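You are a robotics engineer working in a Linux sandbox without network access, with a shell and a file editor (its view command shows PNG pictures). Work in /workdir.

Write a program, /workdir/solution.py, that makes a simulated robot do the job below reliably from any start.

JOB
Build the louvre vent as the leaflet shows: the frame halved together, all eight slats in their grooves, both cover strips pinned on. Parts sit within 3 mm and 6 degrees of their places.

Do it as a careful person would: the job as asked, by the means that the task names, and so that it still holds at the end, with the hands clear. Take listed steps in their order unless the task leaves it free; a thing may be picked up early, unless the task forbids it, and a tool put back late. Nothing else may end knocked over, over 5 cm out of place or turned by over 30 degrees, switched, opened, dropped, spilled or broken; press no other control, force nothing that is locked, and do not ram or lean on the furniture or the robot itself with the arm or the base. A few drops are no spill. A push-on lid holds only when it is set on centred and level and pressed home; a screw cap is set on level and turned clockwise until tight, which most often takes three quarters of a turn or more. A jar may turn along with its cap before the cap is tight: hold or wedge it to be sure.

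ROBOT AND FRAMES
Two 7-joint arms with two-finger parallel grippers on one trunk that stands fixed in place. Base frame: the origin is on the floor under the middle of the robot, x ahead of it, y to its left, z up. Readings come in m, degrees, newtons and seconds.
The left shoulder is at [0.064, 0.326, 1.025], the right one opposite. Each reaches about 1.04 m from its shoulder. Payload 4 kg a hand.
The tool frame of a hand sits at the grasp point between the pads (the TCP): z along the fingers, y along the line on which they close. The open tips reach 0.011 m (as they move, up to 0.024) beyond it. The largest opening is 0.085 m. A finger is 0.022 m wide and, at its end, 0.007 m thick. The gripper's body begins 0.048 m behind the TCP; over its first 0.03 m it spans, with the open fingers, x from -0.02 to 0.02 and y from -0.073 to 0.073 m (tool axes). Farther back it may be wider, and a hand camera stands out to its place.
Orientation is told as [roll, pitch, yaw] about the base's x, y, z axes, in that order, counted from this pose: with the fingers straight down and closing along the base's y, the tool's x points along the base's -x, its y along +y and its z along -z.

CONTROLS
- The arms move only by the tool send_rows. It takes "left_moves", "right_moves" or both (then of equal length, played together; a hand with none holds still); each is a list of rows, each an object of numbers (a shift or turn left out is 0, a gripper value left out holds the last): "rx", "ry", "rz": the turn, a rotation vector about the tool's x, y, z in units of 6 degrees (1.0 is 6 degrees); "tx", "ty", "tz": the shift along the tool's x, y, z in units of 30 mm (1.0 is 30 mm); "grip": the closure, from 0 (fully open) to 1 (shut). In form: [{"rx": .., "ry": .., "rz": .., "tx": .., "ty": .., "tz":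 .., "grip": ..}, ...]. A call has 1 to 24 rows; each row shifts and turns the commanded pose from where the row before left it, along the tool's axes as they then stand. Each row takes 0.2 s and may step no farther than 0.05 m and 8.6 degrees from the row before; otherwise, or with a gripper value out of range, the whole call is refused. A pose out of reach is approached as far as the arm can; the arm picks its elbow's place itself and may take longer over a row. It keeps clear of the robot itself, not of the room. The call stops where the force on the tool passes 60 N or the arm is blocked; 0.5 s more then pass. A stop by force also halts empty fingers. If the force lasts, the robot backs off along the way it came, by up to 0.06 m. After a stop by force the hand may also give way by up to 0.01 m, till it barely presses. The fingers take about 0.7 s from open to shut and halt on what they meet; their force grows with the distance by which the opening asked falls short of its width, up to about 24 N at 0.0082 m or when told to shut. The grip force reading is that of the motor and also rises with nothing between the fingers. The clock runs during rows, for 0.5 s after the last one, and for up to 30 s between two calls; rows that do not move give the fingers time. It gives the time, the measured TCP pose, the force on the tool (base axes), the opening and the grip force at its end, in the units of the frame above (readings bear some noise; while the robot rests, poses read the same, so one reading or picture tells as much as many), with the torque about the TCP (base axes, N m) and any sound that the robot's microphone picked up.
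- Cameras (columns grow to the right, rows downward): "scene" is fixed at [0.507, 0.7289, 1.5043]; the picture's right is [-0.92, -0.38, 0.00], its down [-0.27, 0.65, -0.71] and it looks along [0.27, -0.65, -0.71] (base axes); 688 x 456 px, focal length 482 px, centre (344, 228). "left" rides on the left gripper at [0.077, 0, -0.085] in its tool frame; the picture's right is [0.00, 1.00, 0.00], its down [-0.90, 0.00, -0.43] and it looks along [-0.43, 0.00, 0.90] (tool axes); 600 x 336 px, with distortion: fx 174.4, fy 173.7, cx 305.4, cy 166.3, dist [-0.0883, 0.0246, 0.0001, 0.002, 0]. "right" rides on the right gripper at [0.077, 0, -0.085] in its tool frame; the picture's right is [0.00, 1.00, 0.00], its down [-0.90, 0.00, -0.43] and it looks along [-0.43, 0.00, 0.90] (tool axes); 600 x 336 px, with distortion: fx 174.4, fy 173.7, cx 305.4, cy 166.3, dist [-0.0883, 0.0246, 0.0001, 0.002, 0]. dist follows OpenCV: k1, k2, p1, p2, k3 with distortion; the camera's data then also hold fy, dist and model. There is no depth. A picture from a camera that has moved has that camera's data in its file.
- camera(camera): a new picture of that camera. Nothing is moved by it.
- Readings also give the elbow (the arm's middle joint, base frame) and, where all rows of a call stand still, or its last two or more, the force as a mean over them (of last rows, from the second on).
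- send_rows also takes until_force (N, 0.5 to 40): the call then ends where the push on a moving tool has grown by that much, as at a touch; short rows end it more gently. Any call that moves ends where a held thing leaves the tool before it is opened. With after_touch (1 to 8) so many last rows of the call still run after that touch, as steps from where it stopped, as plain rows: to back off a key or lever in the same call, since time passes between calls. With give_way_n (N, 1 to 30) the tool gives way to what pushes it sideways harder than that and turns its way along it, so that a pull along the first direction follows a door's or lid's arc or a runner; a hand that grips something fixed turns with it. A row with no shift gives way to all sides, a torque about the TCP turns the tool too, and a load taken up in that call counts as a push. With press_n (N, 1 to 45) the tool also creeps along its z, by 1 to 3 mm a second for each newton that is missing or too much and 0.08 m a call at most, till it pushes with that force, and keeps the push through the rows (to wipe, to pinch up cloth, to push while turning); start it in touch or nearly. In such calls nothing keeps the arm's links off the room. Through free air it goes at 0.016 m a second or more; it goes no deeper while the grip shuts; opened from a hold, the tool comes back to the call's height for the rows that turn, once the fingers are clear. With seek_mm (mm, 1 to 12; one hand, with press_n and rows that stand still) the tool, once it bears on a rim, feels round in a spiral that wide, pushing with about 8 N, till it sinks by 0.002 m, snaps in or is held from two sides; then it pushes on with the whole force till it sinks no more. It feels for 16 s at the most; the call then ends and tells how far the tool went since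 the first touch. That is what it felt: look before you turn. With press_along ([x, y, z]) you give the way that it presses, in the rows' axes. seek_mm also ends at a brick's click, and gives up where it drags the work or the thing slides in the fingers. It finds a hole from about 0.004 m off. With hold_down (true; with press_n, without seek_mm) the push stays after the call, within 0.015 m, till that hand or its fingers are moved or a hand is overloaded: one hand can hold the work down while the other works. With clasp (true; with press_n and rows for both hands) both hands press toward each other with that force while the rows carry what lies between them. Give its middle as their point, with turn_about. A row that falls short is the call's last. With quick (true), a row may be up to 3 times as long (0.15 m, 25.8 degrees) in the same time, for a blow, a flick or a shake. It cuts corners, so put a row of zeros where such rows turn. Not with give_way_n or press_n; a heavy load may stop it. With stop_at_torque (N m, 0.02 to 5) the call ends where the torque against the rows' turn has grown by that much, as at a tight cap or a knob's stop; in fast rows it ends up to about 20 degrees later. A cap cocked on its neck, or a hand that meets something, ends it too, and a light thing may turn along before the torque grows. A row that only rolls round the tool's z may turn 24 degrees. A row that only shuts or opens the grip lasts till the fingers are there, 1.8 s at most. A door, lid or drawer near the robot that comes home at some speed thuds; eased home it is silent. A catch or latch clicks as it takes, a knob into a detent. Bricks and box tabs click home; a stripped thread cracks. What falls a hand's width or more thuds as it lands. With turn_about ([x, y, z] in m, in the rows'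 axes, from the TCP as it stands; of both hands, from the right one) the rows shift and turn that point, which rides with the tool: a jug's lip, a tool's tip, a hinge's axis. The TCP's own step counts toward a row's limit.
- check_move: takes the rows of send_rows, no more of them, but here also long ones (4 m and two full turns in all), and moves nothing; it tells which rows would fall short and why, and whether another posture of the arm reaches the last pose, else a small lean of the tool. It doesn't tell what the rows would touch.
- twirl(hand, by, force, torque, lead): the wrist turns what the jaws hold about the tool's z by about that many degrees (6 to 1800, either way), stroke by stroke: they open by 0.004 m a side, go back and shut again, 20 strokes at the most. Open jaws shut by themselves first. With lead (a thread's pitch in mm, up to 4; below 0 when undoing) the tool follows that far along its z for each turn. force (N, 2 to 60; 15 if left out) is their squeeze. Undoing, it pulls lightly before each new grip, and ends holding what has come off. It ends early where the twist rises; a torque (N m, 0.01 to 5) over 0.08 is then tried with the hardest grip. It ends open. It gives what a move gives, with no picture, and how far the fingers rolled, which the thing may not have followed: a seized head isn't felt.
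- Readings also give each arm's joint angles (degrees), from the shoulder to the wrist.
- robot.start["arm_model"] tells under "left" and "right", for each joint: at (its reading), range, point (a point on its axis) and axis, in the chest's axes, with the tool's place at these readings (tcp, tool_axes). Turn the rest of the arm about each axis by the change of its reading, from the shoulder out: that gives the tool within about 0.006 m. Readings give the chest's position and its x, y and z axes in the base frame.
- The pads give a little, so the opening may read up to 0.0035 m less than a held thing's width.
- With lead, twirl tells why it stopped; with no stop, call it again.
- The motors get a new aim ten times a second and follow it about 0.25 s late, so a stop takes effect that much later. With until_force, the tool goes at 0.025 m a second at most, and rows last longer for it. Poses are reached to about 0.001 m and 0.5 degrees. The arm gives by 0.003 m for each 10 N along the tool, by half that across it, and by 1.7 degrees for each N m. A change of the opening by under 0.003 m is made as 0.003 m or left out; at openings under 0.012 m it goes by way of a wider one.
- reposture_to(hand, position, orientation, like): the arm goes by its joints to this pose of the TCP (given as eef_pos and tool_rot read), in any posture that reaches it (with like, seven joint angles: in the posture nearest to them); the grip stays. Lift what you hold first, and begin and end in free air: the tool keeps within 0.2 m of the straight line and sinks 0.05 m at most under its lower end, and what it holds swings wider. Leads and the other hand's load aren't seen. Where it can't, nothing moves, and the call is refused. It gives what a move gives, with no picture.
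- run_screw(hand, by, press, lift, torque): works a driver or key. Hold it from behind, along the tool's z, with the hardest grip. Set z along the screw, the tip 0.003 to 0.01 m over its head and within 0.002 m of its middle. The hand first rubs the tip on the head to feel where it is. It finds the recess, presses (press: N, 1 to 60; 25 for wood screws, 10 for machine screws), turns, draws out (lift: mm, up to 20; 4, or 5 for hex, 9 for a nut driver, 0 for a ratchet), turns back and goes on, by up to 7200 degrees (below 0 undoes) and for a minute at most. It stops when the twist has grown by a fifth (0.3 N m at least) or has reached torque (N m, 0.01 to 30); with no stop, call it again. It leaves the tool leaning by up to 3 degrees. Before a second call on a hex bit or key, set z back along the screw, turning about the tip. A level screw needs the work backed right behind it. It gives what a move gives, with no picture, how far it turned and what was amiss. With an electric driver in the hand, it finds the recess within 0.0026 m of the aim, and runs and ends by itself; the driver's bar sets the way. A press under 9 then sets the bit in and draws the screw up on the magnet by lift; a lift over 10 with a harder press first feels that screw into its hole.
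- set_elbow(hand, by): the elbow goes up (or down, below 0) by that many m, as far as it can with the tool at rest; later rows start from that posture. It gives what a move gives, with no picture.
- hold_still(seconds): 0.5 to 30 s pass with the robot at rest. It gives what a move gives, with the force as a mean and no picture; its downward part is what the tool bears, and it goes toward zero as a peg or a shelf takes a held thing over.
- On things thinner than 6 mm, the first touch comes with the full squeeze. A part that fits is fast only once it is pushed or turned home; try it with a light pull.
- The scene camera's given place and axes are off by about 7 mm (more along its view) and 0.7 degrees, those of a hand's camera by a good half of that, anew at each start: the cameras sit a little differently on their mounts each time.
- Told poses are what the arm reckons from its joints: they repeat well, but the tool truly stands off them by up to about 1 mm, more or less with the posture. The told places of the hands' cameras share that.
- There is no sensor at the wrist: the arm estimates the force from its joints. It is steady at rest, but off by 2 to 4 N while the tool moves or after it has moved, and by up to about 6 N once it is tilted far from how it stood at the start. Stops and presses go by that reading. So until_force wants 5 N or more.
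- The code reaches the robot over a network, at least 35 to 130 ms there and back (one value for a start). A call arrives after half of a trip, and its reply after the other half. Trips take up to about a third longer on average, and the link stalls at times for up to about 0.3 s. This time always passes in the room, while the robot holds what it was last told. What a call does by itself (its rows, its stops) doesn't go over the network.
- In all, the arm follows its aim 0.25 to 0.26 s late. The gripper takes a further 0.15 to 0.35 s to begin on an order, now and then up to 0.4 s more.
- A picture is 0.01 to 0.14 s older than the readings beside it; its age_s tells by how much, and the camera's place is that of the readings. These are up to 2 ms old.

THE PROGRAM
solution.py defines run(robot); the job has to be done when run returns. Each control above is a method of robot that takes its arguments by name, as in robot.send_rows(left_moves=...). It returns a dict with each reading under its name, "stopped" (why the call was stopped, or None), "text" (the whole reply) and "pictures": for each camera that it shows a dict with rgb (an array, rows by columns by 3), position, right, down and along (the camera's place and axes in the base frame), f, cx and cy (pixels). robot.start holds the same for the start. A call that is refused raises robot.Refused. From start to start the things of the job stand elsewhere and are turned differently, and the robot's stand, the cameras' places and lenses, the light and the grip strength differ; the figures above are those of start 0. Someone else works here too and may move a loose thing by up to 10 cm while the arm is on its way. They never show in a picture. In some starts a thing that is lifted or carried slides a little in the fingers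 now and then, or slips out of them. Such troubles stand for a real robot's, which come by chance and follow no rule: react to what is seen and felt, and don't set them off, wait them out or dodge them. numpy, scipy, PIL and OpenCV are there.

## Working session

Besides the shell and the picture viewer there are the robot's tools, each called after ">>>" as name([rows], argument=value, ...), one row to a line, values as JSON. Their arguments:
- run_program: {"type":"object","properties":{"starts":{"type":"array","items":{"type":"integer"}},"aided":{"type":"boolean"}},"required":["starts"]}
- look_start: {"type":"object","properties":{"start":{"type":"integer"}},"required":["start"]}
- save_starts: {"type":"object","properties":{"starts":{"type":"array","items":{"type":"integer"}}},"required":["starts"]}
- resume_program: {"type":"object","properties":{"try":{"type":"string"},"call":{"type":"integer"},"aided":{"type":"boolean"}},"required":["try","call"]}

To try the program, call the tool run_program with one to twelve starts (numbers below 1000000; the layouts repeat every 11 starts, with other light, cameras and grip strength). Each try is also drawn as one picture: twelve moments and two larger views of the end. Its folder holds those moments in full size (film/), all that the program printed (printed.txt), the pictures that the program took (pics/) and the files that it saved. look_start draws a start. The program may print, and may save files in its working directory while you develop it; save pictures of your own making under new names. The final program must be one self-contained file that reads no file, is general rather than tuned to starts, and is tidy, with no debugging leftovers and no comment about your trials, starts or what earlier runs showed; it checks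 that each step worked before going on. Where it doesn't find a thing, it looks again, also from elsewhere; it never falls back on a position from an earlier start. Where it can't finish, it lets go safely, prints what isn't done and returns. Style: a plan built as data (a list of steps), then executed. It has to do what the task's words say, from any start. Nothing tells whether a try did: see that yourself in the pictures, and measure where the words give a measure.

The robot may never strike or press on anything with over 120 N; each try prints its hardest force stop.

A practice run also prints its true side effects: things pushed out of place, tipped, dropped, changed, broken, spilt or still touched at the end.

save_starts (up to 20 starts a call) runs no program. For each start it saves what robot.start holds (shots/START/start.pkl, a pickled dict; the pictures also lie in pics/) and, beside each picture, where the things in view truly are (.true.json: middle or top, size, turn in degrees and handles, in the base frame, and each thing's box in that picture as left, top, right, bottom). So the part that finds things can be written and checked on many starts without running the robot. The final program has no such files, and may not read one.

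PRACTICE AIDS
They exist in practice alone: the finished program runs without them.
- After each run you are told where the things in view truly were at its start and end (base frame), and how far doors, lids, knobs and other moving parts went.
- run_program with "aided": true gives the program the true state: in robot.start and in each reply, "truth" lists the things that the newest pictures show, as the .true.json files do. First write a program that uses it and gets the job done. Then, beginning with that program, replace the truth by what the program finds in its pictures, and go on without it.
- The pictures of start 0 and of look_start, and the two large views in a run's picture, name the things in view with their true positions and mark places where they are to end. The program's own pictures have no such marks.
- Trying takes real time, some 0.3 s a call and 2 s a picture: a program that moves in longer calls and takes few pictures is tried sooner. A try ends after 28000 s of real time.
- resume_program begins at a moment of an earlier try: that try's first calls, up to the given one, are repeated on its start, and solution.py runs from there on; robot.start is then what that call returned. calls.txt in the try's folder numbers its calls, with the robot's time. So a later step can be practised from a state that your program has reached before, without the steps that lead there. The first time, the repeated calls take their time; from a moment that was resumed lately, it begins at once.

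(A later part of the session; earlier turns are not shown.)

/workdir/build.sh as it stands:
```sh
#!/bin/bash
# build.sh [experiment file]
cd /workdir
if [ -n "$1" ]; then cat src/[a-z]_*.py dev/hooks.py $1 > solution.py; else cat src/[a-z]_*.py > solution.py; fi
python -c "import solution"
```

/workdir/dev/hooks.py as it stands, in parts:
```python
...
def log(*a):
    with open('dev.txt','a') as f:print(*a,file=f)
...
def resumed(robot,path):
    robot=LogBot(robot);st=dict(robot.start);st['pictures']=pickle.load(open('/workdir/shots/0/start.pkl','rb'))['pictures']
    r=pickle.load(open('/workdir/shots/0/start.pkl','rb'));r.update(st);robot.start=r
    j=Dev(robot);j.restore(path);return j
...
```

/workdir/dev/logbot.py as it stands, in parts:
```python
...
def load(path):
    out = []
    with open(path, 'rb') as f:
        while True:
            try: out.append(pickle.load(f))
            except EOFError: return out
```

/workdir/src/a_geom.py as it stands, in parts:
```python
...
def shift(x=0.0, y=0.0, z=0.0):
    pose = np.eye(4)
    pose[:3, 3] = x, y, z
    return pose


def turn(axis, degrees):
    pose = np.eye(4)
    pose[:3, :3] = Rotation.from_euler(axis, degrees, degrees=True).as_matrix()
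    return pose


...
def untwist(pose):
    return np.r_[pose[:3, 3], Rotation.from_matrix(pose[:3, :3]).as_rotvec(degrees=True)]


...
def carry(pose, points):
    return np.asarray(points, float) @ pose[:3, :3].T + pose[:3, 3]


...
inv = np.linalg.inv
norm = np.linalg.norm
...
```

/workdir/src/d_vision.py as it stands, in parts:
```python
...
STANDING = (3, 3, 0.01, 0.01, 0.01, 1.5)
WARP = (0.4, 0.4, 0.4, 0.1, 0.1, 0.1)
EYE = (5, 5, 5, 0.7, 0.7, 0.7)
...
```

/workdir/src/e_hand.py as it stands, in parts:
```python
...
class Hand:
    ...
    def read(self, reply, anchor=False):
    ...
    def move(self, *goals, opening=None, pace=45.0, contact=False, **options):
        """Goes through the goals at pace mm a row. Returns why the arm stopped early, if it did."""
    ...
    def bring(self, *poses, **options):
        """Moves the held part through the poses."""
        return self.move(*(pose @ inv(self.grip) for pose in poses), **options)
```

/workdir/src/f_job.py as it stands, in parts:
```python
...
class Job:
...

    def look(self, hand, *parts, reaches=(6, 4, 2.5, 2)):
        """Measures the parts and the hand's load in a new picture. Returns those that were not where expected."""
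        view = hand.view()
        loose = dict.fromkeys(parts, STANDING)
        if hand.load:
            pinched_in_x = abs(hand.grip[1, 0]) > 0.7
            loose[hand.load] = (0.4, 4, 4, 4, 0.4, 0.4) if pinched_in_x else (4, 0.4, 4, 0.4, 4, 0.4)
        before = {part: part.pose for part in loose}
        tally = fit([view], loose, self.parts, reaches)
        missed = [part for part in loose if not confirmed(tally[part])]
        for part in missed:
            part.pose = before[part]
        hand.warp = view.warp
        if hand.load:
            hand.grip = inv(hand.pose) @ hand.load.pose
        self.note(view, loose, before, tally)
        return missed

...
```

```bash
cd /workdir; cat $(ls -d runs/* | tail -1)/dev.txt
```

```text
[3]   move right [ 661.1 -131.2  950.4] err [-1.16 -1.2  -0.16  0.12  0.    0.1 ] F [-0.5  0.9 -1.3] w 0.0 st 616 
[5]   move right [ 699.6 -249.3  880.1] err [ 0.55  0.53 -0.27  0.05  0.06 -0.26] F [-1.2  0.7 -1.9] w 0.0 st 489 
[7]   move right [ 690.3 -379.5  940. ] err [ 0.5   0.29  0.06 -0.1  -0.06 -0.22] F [-0.4  1.  -0.6] w 0.0 st 607 
[9]   move right [ 720.7 -260.   869.7] err [ 0.5   0.12  0.56 -0.14  0.2   0.09] F [-0.3 -0.3 -0.8] w 0.0 st 547 
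[11]   move right [689.7 -70.  900. ] err [ 0.03 -0.29 -0.07  0.02 -0.08 -0.04] F [-2.  -0.5 -0.3] w 0.0 st 596 
[13]   move right [ 479.9 -399.6 1020.7] err [ 0.4   0.11 -0.7   0.    0.1  -0.1 ] F [-0.1  0.7 -1.1] w 0.0 st 523 
[14]   move left [660.6 289.9 949.3] err [-0.44 -0.1   0.81  0.1   0.3  -0.  ] F [0.  0.  0.4] w 0.0 st 585 
[16]   move left [680.5 389.8 930.8] err [ 0.2  -0.66 -0.68 -0.1  -0.04 -0.2 ] F [-0.1 -0.6  0.5] w 0.0 st 597 
[18]   move left [720.  329.2 859.9] err [ 0.26 -0.74  0.2  -0.07 -0.21  0.1 ] F [1.2 0.2 0.2] w 0.0 st 515 
[20]   move left [661.   60.5 870.4] err [-0.79  0.78  0.43  0.13  0.14 -0.1 ] F [ 0.   0.5 -0.6] w 0.0 st 606 
[22]   move left [ 479.8  360.7 1019.8] err [-0.05  0.73  0.2   0.2  -0.1   0.  ] F [ 1.3  0.  -0.2] w 0.0 st 518 
table 740.4373959590681 site [650.    40.   740.44] -6.000000000000001
[22] ==== survey
[23]   move right [819.6 -83.7 839.7] err [ 0.53 -0.46  0.78 -0.14  0.01 -0.22] F [-0.9  1.2 -0.1] w 54.0 st 700 
[24] look right warp [ 0.12  0.02 -0.48 -0.03  0.03 -0.01]
       far side  [-0.11 -0.6   0.   -0.    0.   -0.02] [[116, 116], [53, 53]] 
[25]   move right [826.1 -85.2 816.1] err [ 0.1   0.15  0.61 -0.11  0.04 -0.22] F [-1.7 -0.3 -1.5] w 54.0 st 704 
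[26]   move right [832.3 -86.3 786.9] err [-0.51 -0.86  0.16 -0.11  0.04 -0.22] F [-2.  -0.1 -1.1] w 54.0 st 707 
[28]   move right [833.2 -85.6 792.7] err [ 0.11  0.13  0.76  0.1  -0.28 -0.1 ] F [-1.9 -0.4 -3.4] w 19.9 st 710 
[29]   move right [722.3 -37.8 792.8] err [ 0.22 -0.03 -0.43 -0.05 -0.07 -0.26] F [-0.8  0.8 -1.1] w 19.9 st 672 
[30] look right warp [ 0.  0. -0.  0.  0. -0.]
       far side HELD [ 0.15  0.09 -1.06 -0.07  0.08 -0.21] [[62, 62], [26, 26]] 
[31]   move right [722.2 -37.9 789.4] err [-0.19 -0.09  0.38  0.01 -0.17 -0.05] F [-1.5  1.1 -1.1] w 19.9 st 672 
[32]   move right [722.6 -37.6 787.4] err [ 0.81  0.28 -1.03 -0.09 -0.17 -0.05] F [-1.2  0.7  2. ] w 19.9 st 671 
[34]   move right [722.4 -37.3 835.8] err [ 0.41  0.05  0.55 -0.09 -0.17 -0.05] F [-0.5  0.9  0.7] w 40.4 st 676 
[35] look right warp [ 0.   -0.   -0.13 -0.04  0.   -0.  ]
       far side  [ 0.11  0.3   0.   -0.   -0.    0.11] [[113, 113], [53, 53]] 
[35] ==== far
[36]   move right [563.2  -0.2 838.2] err [ 0.82  0.11 -0.41 -0.06 -0.15  0.13] F [-1.2 -0.1 -0.4] w 40.4 st 543 
[37] look right warp [-0.    0.02 -0.46 -0.04  0.    0.  ]
       near side  [-0.22 -0.59  0.   -0.   -0.   -0.08] [[108, 108], [52, 52]] 
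[38]   move right [562.9  -1.2 812.8] err [ 0.15  0.14  0.12  0.08 -0.16  0.06] F [-1.6  0.6 -0.5] w 40.4 st 539 
[39]   move right [563.5  -1.2 782.7] err [ 0.16  0.74  0.23 -0.02 -0.16  0.06] F [0.  0.3 0.5] w 40.4 st 536 
[41]   move right [562.8  -1.3 788.3] err [-0.17 -0.07  0.47  0.09 -0.24  0.05] F [-0.5  0.8 -2.3] w 19.9 st 537 
[42]   move right [568.2  19.1 788.6] err [ 0.27  0.3   0.37 -0.1   0.44  0.02] F [-1.2 -0.2 -1.3] w 19.9 st 544 
[43] look right warp [-0.    0.01 -0.3  -0.09  0.14  0.  ]
       far side  [-0.12 -0.43  0.   -0.   -0.    0.05] [[98, 98], [39, 42]] 
       near side HELD [ 0.13  0.57 -1.05  0.82  0.07  0.11] [[51, 54], [21, 22]] 
[44]   move right [568.   18.7 786.8] err [ 0.37  0.2   0.58  0.05  0.   -0.04] F [-1.3 -0.2 -1.2] w 19.9 st 546 
[45]   move right [568.5  18.6 783.9] err [ 0.64  0.7  -0.17  0.05  0.2  -0.04] F [-1.   0.4  0.9] w 19.9 st 546 
[47]   move right [567.7  17.9 833.8] err [-0.18  0.1  -0.41  0.01  0.2   0.06] F [-1.2  1.3 -1.1] w 40.8 st 551 
[48] look right warp [ 0.01  0.02 -0.33 -0.05  0.05  0.  ]
       near side  [ 0.07 -0.5   0.    0.    0.   -0.  ] [[104, 104], [47, 47]] 
       far side  [ 0.24  0.34  0.   -0.   -0.    0.  ] [[96, 96], [40, 41]] 
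[48] ==== near
rel [ 0.49 -0.16  0.    0.    0.    0.05]
[49]   move right [ 771.1 -229.2  842.2] err [-0.71 -0.07 -0.55 -0.05 -0.25 -0.18] F [-0.8 -0.4 -1.4] w 29.5 st 583 
[50] look right warp [ 0.01  0.04 -0.03 -0.01  0.    0.  ]
       end 1  [-0.18  0.38  0.   -0.   -0.   -0.2 ] [[64, 82], [19, 22]] 
[51]   move right [ 770.7 -227.8  815.2] err [ 0.14  0.72  0.48 -0.28 -0.09  0.23] F [-0.4  0.  -1.5] w 29.5 st 580 
[52]   move right [ 769.9 -228.5  785.2] err [ 0.78 -0.05  0.14 -0.28  0.01  0.23] F [ 0.   1.1 -0.7] w 29.5 st 577 
[54]   move right [ 770.7 -228.9  845.3] err [-0.21 -0.34  0.37 -0.24 -0.    0.19] F [-0.2  0.6 -3.2] w 19.9 st 584 
[55]   move right [639.3 181.4 836.2] err [ 0.08 -0.57  1.61 -0.16  0.01 -0.11] F [-0.8  0.9 -1.7] w 19.9 st 687 
[56] look right warp [ 0.03  0.27 -0.26  0.02 -0.05 -0.06]
       far side  [-2.15  0.71 -0.    0.   -0.    0.03] [[87, 95], [39, 57]] 
       near side  [-0.59  0.71  0.   -0.    0.   -0.08] [[75, 76], [35, 35]] 
       end 1 HELD [ 0.35  0.23  0.73 -0.18  0.05  0.06] [[24, 30], [19, 22]] 
[56] ==== end held
```

```bash
cd /workdir; cat > fits.py <<'E'
import sys,glob,cv2,numpy as np
run=sorted(glob.glob(f'/workdir/runs/{sys.argv[1]}*'))[-1]
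ims=[]
for n in sys.argv[2:]:
    im=cv2.imread(f'{run}/fit{int(n):04d}.jpg');cv2.putText(im,n,(5,20),0,.7,(0,255,255),2);ims.append(im)
if len(ims)%2 and len(ims)>1:ims.append(ims[0]*0)
cv2.imwrite('/workdir/v/a.png',np.vstack([np.hstack(ims[i:i+2]) for i in range(0,len(ims),2)]))
E
python fits.py 008 24 30 43 48 50 56
```

```text
(no output)
```

View /workdir/v/a.png

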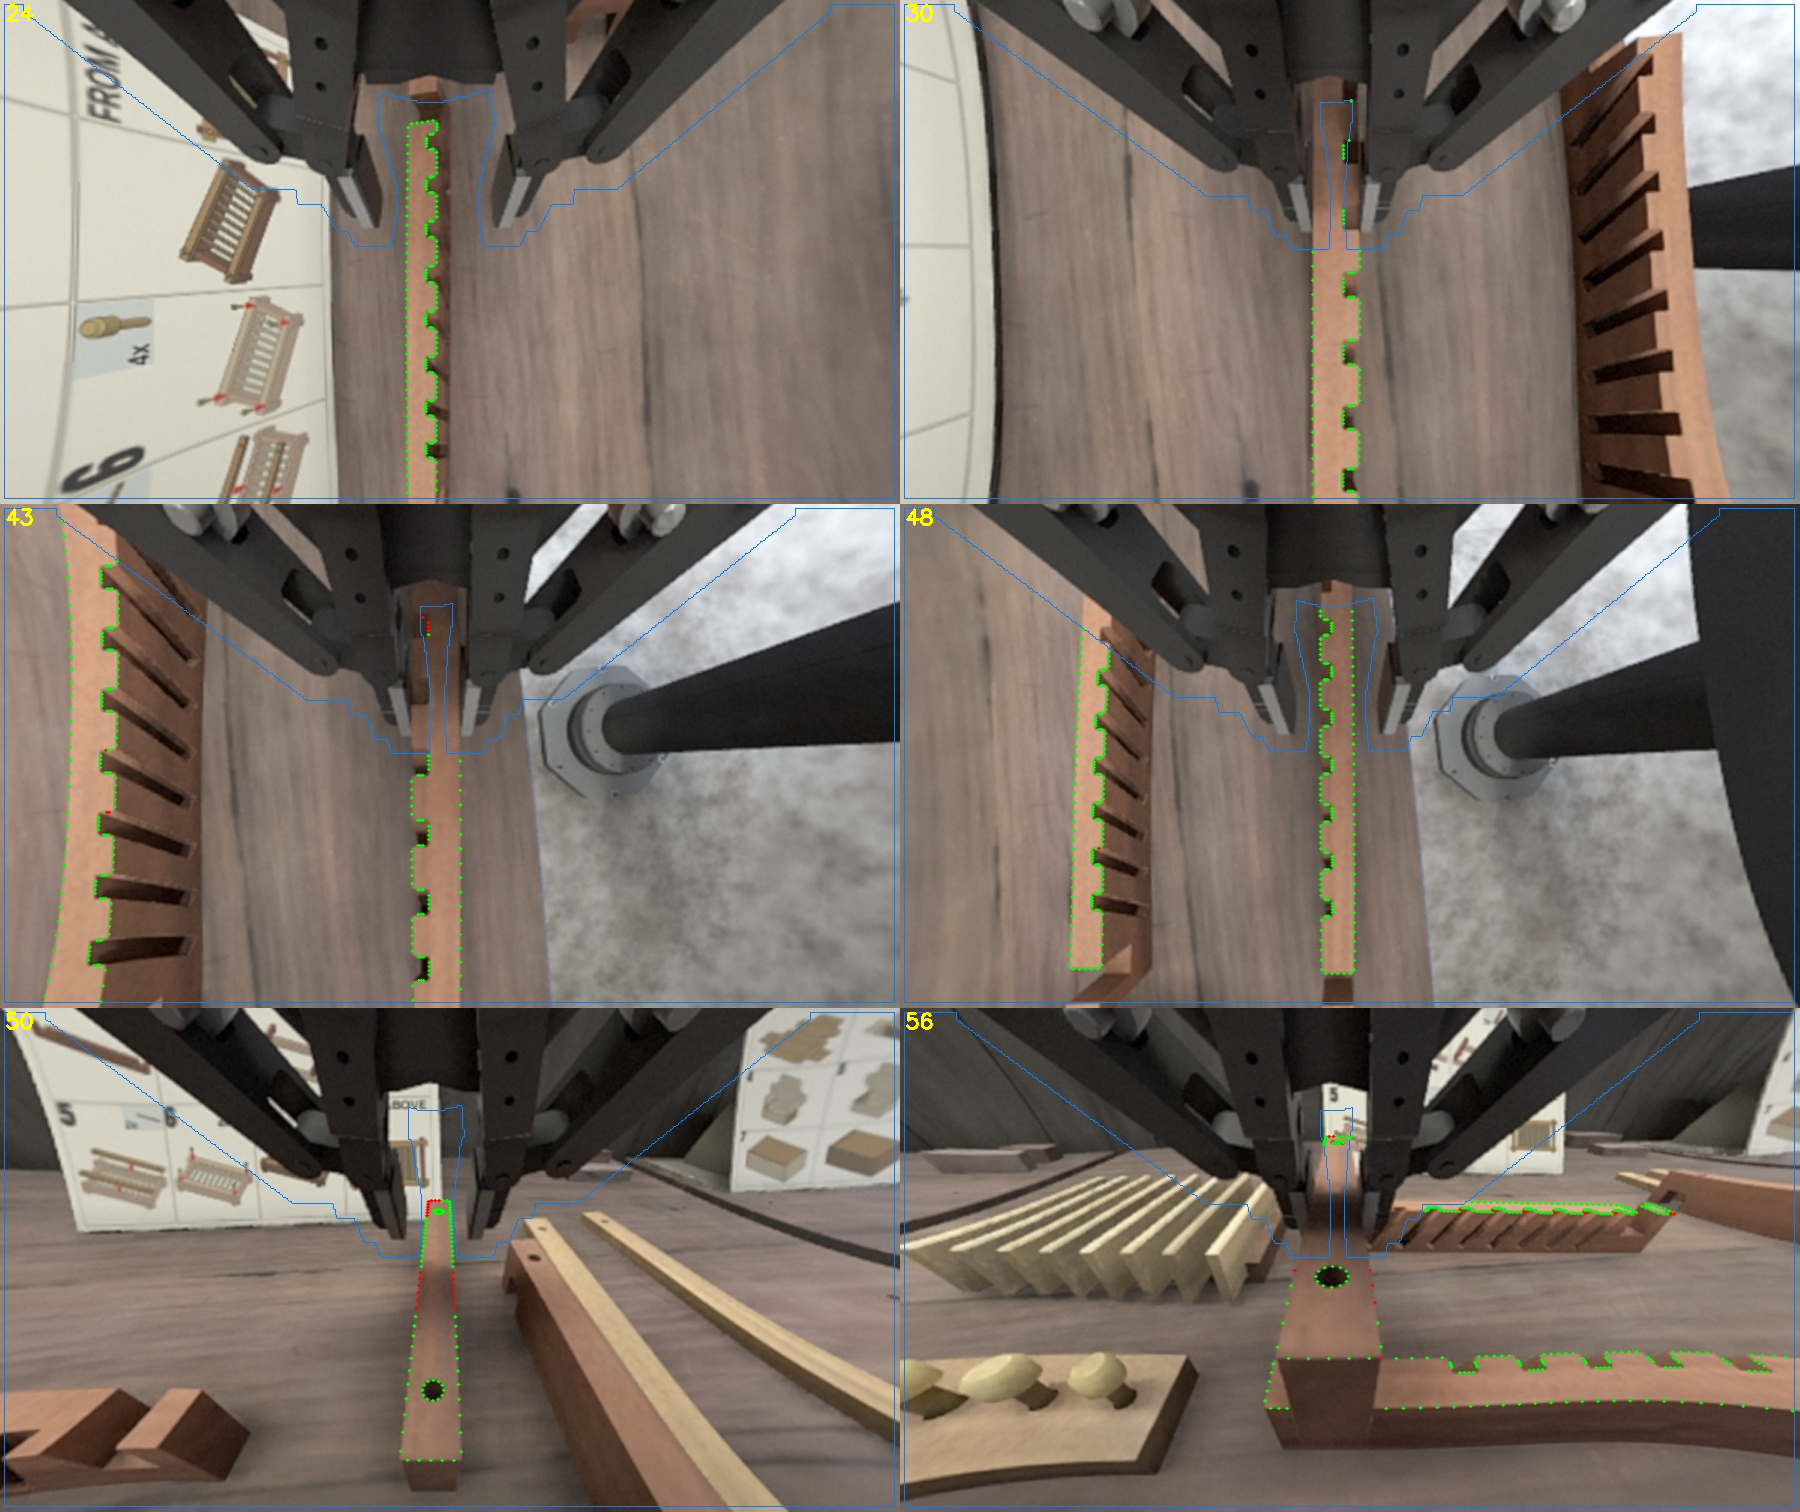

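```bash
cd /workdir; python - <<'E'
s=open('src/d_vision.py').read()
s=s.replace("WARP = (0.4","STILL = (0.1, 0.1, 0.01, 0.01, 0.01, 0.03)\nWARP = (0.4")
open('src/d_vision.py','w').write(s)
s=open('src/f_job.py').read()
s=s.replace("def look(self, hand, *parts, reaches=(6, 4, 2.5, 2)):","def look(self, hand, *parts, freedom=STANDING, reaches=(6, 4, 2.5, 2)):").replace("loose = dict.fromkeys(parts, STANDING)","loose = dict.fromkeys(parts, freedom)")
open('src/f_job.py','w').write(s)
E
cat > dev/exp2.py <<'E'
def run(robot):
    j=resumed(robot,'/workdir/runs/008_start0/state0056.pkl');h=j.right;e=j.ends[0]
    s=pickle.load(open('/workdir/runs/008_start0/state0048.pkl','rb'));j.far.pose=s['parts']['far side']['pose'];j.near.pose=s['parts']['near side']['pose']
    j.look(h,j.far,j.near,freedom=STILL)
    def joint():
        a,b=carry(j.far.pose,(0,140,0)),carry(j.near.pose,(0,140,0));return shift(*(a+b)/2)@turn('z',np.degrees(np.arctan2(*(a-b)[1::-1]))),norm(a-b)
    for dx,dy in((0,0),(0,0),(1,0),(0,1),(-1,0),(0,-1),(0.6,0.6)):
        g,d=joint();h.bring(g@shift(dx,dy,47),pace=10);a=untwist(inv(g)@h.load_at)
        st=h.bring(g@shift(dx,dy,-1),pace=4,until_force=12,contact=True)
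        log('TRIAL',dx,dy,'spacing %.2f'%d,a,'->',untwist(inv(g)@h.load_at),h.force,st)
        h.move(shift(z=52-(inv(g)@h.load_at)[2,3])@h.at,pace=10);j.look(h,j.far,j.near,freedom=(1,1,.01,.01,.01,.3))
E
./build.sh dev/exp2.py
```

```text
(no output)
```

>>> resume_program(try="runs/008_start0", call=56, aided=true)

```text
start 0: the program ran to its end; ended at 135 s after 29 calls; force stops 0; side effects: vent end1 is still touched; picture: runs/009_start0/film.png
truly, at the start (base frame, m): far vent side middle [0.849, -0.017, 0.762], turned -93.0 degrees; near vent side middle [0.565, 0.029, 0.762], turned -94.0 degrees; vent end middle [0.797, -0.232, 0.762], turned -95.0 degrees; cover strip middle [0.755, -0.345, 0.746], turned -2.0 degrees; vent end middle [0.721, -0.297, 0.762], turned -90.0 degrees; cover strip middle [0.768, -0.446, 0.746], turned 6.0 degrees; louvre slat middle [0.773, 0.446, 0.769], turned -98.0 degrees; louvre slat middle [0.769, 0.418, 0.769], turned -98.0 degrees; louvre slat middle [0.766, 0.389, 0.769], turned -98.0 degrees; louvre slat middle [0.762, 0.36, 0.769], turned -98.0 degrees; louvre slat middle [0.758, 0.331, 0.769], turned -98.0 degrees; louvre slat middle [0.754, 0.303, 0.769], turned -98.0 degrees; louvre slat middle [0.75, 0.274, 0.769], turned -98.0 degrees; louvre slat middle [0.746, 0.245, 0.769], turned -98.0 degrees; headed pin middle [0.606, 0.396, 0.769], turned -94.0 degrees; headed pin middle [0.603, 0.358, 0.769], turned -94.0 degrees
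truly, at the end (base frame, m): far vent side middle [0.725, 0.033, 0.762], turned -93.0 degrees; near vent side middle [0.569, 0.049, 0.762], turned -96.0 degrees; vent end middle [0.658, 0.18, 0.814], turned -96.0 degrees; cover strip middle [0.755, -0.345, 0.746], turned -2.0 degrees; vent end middle [0.721, -0.297, 0.762], turned -90.0 degrees; cover strip middle [0.768, -0.446, 0.746], turned 6.0 degrees; louvre slat middle [0.773, 0.446, 0.769], turned -98.0 degrees; louvre slat middle [0.769, 0.418, 0.769], turned -98.0 degrees; louvre slat middle [0.766, 0.389, 0.769], turned -98.0 degrees; louvre slat middle [0.762, 0.36, 0.769], turned -98.0 degrees; louvre slat middle [0.758, 0.331, 0.769], turned -98.0 degrees; louvre slat middle [0.754, 0.303, 0.769], turned -98.0 degrees; louvre slat middle [0.75, 0.274, 0.769], turned -98.0 degrees; louvre slat middle [0.746, 0.245, 0.769], turned -98.0 degrees; headed pin middle [0.606, 0.396, 0.769], turned -94.0 degrees; headed pin middle [0.603, 0.358, 0.769], turned -94.0 degrees
```

```bash
cd /workdir; grep -v "move" $(ls -d runs/* | tail -1)/dev.txt
```

```text
[57] look right warp [ 0.53  0.03 -0.33  0.16 -0.06 -0.03]
       far side  [-0.05 -0.01 -0.   -0.   -0.   -0.  ] [[88, 95], [39, 57]] 
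       near side  [ 0.03  0.04  0.   -0.    0.    0.  ] [[75, 76], [35, 35]] 
       end 1 HELD [ 0.09  0.05 -0.05 -0.04 -0.02  0.05] [[24, 31], [20, 22]] 
TRIAL 0 0 spacing 159.56 [-0.62  0.17 47.7  -0.08 -0.12  0.28] -> [ 1.22  1.21  1.1   0.01 -0.52  0.03] [-1.8  0.8  0.8] None
[61] look right warp [ 0.14  0.09 -0.4   0.06 -0.07 -0.08]
       far side  [-0.86  0.28 -0.   -0.   -0.    0.1 ] [[84, 91], [38, 57]] 
       near side  [-0.83  0.61  0.   -0.    0.    0.05] [[74, 76], [34, 35]] 
       end 1 HELD [ 0. -0. -0.  0. -0. -0.] [[17, 29], [14, 22]] MISSED
TRIAL 0 0 spacing 159.43 [ 0.16  0.68 47.5   0.06  0.18  0.12] -> [ 1.24  0.37 -0.26  0.06  0.08  0.12] [ 0.2  1.6 -1.4] None
[65] look right warp [ 0.02  0.54 -0.49 -0.01 -0.09 -0.07]
       far side  [-0.14  0.12 -0.    0.   -0.   -0.11] [[88, 95], [38, 57]] 
       near side  [-0.27  0.    0.   -0.    0.   -0.13] [[76, 78], [34, 35]] 
       end 1 HELD [ 0.  0.  0. -0. -0. -0.] [[17, 30], [15, 22]] MISSED
TRIAL 1 0 spacing 159.52 [ 2.24  0.   47.11  0.06  0.25  0.  ] -> [ 1.52  0.22 -0.58  0.06  0.25  0.  ] [-0.1  1.8  0.3] None
[69] look right warp [-0.04  0.26 -0.23 -0.03 -0.08  0.  ]
       far side  [ 0.23 -0.07  0.    0.   -0.   -0.02] [[89, 95], [39, 57]] 
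       near side  [-0.45 -0.17  0.   -0.    0.   -0.51] [[74, 76], [34, 35]] 
       end 1 HELD [ 0.19  0.14  0.51 -0.04 -0.44 -0.02] [[19, 31], [20, 22]] 
TRIAL 0 1 spacing 159.00 [ 0.71  0.98 47.16 -0.04 -0.37 -0.01] -> [ 1.82  1.71 17.31  0.04 -0.47  0.03] [-0.1  1.3 -0.9] stopped in row 12 (right hand): the force on the tool changed by as much as was asked; the commanded pose now lies on the row's line, as far along as the tool got
[73] look right warp [ 0.07 -0.13 -0.46  0.12 -0.04 -0.12]
       far side  [-1.75  0.18 -0.   -0.   -0.    0.04] [[90, 95], [39, 57]] 
       near side  [-1.02  0.29  0.   -0.    0.    0.85] [[75, 78], [34, 37]] 
       end 1 HELD [-0.  0.  0. -0.  0. -0.] [[13, 31], [11, 20]] MISSED
TRIAL -1 0 spacing 160.23 [-2.14 -0.91 45.87 -0.15  0.09 -0.07] -> [ 2.64 -0.16 35.62  0.02 -0.41  0.02] [-1.2  0.5 -1.5] stopped in row 7 (right hand): the force on the tool changed by as much as was asked; the commanded pose now lies on the row's line, as far along as the tool got
[77] look right warp [ 0.06 -0.08 -0.4   0.14 -0.09 -0.19]
       far side  [-2.17 -0.01 -0.   -0.   -0.    0.81] [[87, 96], [38, 57]] 
       near side  [-0.12  0.44  0.   -0.    0.    0.03] [[77, 78], [35, 35]] 
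       end 1 HELD [ 0.  0. -0.  0.  0.  0.] [[3, 32], [4, 22]] MISSED
TRIAL 0 -1 spacing 156.28 [-0.1  -0.97 47.03 -0.06  0.07  0.1 ] -> [ 1.   -0.51 36.02  0.02 -0.33  0.05] [-0.4  0.6 -1.7] stopped in row 7 (right hand): the force on the tool changed by as much as was asked; the commanded pose now lies on the row's line, as far along as the tool got
[81] look right warp [-0.05 -0.05 -0.23  0.06 -0.08 -0.2 ]
       far side  [-0.89 -0.25 -0.   -0.   -0.    0.92] [[86, 94], [39, 57]] 
       near side  [-0.43 -0.03  0.   -0.    0.   -0.03] [[76, 78], [37, 37]] 
       end 1 HELD [ 0.  0.  0. -0.  0. -0.] [[5, 32], [7, 22]] MISSED
TRIAL 0.6 0.6 spacing 153.50 [-0.18  0.37 46.73 -0.23  0.15  0.1 ] -> [ 0.68  1.64 21.17  0.21 -0.15  0.03] [-1.2  0.7  0.7] stopped in row 11 (right hand): the force on the tool changed by as much as was asked; the commanded pose now lies on the row's line, as far along as the tool got
[85] look right warp [ 0.12  0.1  -0.32  0.05 -0.08 -0.13]
       far side  [-0.79  0.67 -0.   -0.   -0.    0.45] [[83, 89], [39, 57]] 
       near side  [-0.42  0.11  0.   -0.    0.   -0.32] [[76, 77], [33, 35]] 
       end 1 HELD [-0.27  0.19  1.48 -0.09  0.03 -0.01] [[19, 30], [19, 22]] 
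```

```bash
cd /workdir; ls; wc -l src/*.py dev/*.py; cat src/a_geom.py src/b_parts.py
```

```text
build.sh
dev
fits.py
mont.py
pics
runs
shots
solution.py
src
start0
v
   63 src/a_geom.py
   96 src/b_parts.py
  236 src/d_vision.py
   96 src/e_hand.py
  199 src/f_job.py
   19 dev/data.py
    5 dev/exp1.py
   11 dev/exp2.py
   17 dev/exp_survey.py
   49 dev/hooks.py
   18 dev/kin.py
   11 dev/lay.py
   24 dev/lib.py
   21 dev/logbot.py
   11 dev/m1.py
  120 dev/m2.py
   25 dev/meas.py
   25 dev/simple.py
    8 dev/t1.py
   11 dev/t2.py
   28 dev/t3.py
   10 dev/t4.py
   20 dev/t5.py
    7 dev/t6.py
 1130 total
"""Builds the louvre vent: halved frame, eight slats, two cover strips, four pins.

Lengths are in mm and angles in degrees. Poses are 4x4 matrices. In the vent's own axes X runs from
the near side to the far side, Y along the sides to the left and Z up.
"""
import itertools

import cv2
import numpy as np
from scipy.spatial.transform import Rotation


# ---------------------------------------------------------------- poses

def shift(x=0.0, y=0.0, z=0.0):
    pose = np.eye(4)
    pose[:3, 3] = x, y, z
    return pose


def turn(axis, degrees):
    pose = np.eye(4)
    pose[:3, :3] = Rotation.from_euler(axis, degrees, degrees=True).as_matrix()
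    return pose


def twist(vector):
    """The pose of a shift (mm) and a rotation vector (degrees)."""
    pose = shift(*vector[:3])
    pose[:3, :3] = Rotation.from_rotvec(vector[3:], degrees=True).as_matrix()
    return pose


def untwist(pose):
    return np.r_[pose[:3, 3], Rotation.from_matrix(pose[:3, :3]).as_rotvec(degrees=True)]


def blend(start, end, share):
    pose = start @ twist(share * untwist(inv(start) @ end) * [0, 0, 0, 1, 1, 1])
    pose[:3, 3] += share * (end - start)[:3, 3]
    return pose


def carry(pose, points):
    return np.asarray(points, float) @ pose[:3, :3].T + pose[:3, 3]


def heading(pose):
    return np.degrees(np.arctan2(pose[1, 0], pose[0, 0]))


inv = np.linalg.inv
norm = np.linalg.norm
DOWN = np.diag([-1.0, 1.0, -1.0, 1.0])


def stance(yaw=0.0, lean=0.0, roll=0.0):
    """A tool orientation; a lean about the closing axis lowers the camera's side of the hand."""
    return turn('z', yaw) @ turn('x', roll) @ turn('y', -lean) @ DOWN


class Trouble(Exception):
    """A step did not work as planned."""


# ---------------------------------------------------------------- parts

HEIGHT = 44.0                   # of the frame
JOINT_X, JOINT_Y = 80.0, 140.0  # the four halving joints and pin holes
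NOTCH = 20.6
SLANT = 35.0
SLAT_PITCH = 29.0
SLAT_ROW = SLAT_PITCH * (np.arange(8) - 3.5)
PIN_ROW = 38.0 * (np.arange(4) - 1.5)
MOUTH = -13.87                  # Y from a seated slat's middle to the middle of its groove's mouth
RED, YELLOW = np.array([1.0, -0.6, 0.0]), np.array([0.0, 1.0, -0.3])  # channel mixes that show each wood


def line(start, end, inward=(0, 0, 0), spacing=4.0):
    """Samples of an edge as rows of point, tangent and, on a top face, the way into that face."""
    start, way = np.array(start, float), np.subtract(end, start)
    count = max(2, round(norm(way) / spacing))
    margin = min(2.5 / norm(way), 0.38)
    return [[start + share * way, way / norm(way), inward] for share in np.linspace(margin, 1 - margin, count)]


def outline(corners, z):
    """The rim of a top face whose corners are given anticlockwise."""
    samples = []
    for (x0, y0), (x1, y1) in zip(corners, corners[1:] + corners[:1]):
        length = np.hypot(x1 - x0, y1 - y0)
        samples += line((x0, y0, z), (x1, y1, z), ((y0 - y1) / length, (x1 - x0) / length, 0), min(6, length / 8 + 1.5))
    return samples


def rectangle(x, y0, y1):
    return [(-x, y0), (x, y0), (x, y1), (-x, y1)]


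def flanks(x0, x1, y0, y1, height):
    """The upright and the bottom edges of a box."""
    corners = [(x0, y0), (x1, y0), (x1, y1), (x0, y1)]
    return [sample for a, b in zip(corners, corners[1:] + corners[:1])
            for sample in line((*a, 0), (*a, height)) + line((*a, 0), (*b, 0), spacing=min(6, norm(np.subtract(a, b)) / 4))]


def hole(x, y, z, radius):
    angles = np.arange(12) * np.pi / 6
    return [[(x + radius * c, y + radius * s, z), (-s, c, 0), (c, s, 0)] for c, s in zip(np.cos(angles), np.sin(angles))]


class Shape:
    """What a part looks like; its origin is in the middle of its underside."""

    def __init__(self, size, colour, edges, boxes=None):
        self.size, self.colour, self.edges = np.array(size, float), colour, np.array(edges, float)
        half = self.size / 2
        self.boxes = np.array(boxes or [[half * (-1, -1, 0), half * (1, 1, 2)]], float)


def side_shape(inner):
    """A side whose grooves open towards inner * X."""
    a, b = JOINT_Y - NOTCH / 2, JOINT_Y + NOTCH / 2
    mouth = 4.3 / np.cos(np.radians(SLANT))
    grooves = [corner for y in SLAT_ROW + MOUTH
               for corner in ((10, y - mouth), (3, y - mouth), (3, y + mouth), (10, y + mouth))]
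    top = [(inner * x, y) for x, y in [(-10, -a), (10, -a)] + grooves + [(10, a), (-10, a)]][::inner]
    edges = outline(top, HEIGHT) + outline(rectangle(10, b, 164), HEIGHT) + outline(rectangle(10, -164, -b), HEIGHT)
    boxes = [[(-10, y0, 0), (10, y1, z)] for y0, y1, z in ((-164, 164, 22), (-a, a, 44), (b, 164, 44), (-164, -b, 44))]
    return Shape((20, 328, HEIGHT), RED, edges, boxes)


def end_shape():
    a, b = JOINT_X - NOTCH / 2, JOINT_X + NOTCH / 2
    edges = outline(rectangle(104, -10, 10), HEIGHT) + hole(JOINT_X, 0, HEIGHT, 4.2) + hole(-JOINT_X, 0, HEIGHT, 4.2)
    boxes = [[(x0, -10, z), (x1, 10, 44)] for x0, x1, z in ((-104, 104, 22), (-a, a, 0), (b, 104, 0), (-104, -b, 0))]
    return Shape((208, 20, HEIGHT), RED, edges, boxes)


FAR_SIDE, NEAR_SIDE, END = side_shape(-1), side_shape(1), end_shape()
STRIP = Shape((26, 328, 12), YELLOW,
              outline(rectangle(13, -164, 164), 12) + hole(0, JOINT_Y, 12, 4.3) + hole(0, -JOINT_Y, 12, 4.3))
SLAT = Shape((152, 8, 42), YELLOW, outline(rectangle(76, -4, 4), 42))
BLOCK = Shape((48, 152, 20), YELLOW, outline(rectangle(24, -76, 76), 20))
PIN = Shape((16, 16, 38), YELLOW, np.zeros((0, 3, 3)), [[(-7, -7, 24), (7, 7, 38)], [(-4, -4, 0), (4, 4, 24)]])
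FRAME = Shape((208, 328, HEIGHT), RED, [])


class Part:
    def __init__(self, name, shape, pose=None):
        self.name, self.shape, self.pose = name, shape, pose


def clearance(shape, pose, other):
    """The gap on the table between a shape at a pose and another part; below zero where they overlap."""
    grid = [np.linspace(-size / 2, size / 2, int(size / 10) + 2) for size in shape.size[:2]]
    points = carry(inv(other.pose) @ pose, list(itertools.product(*grid, [0])))
    outside = abs(points[:, :2]) - other.shape.size[:2] / 2
    return (norm(np.maximum(outside, 0), axis=1) + np.minimum(outside.max(1), 0)).min()
```

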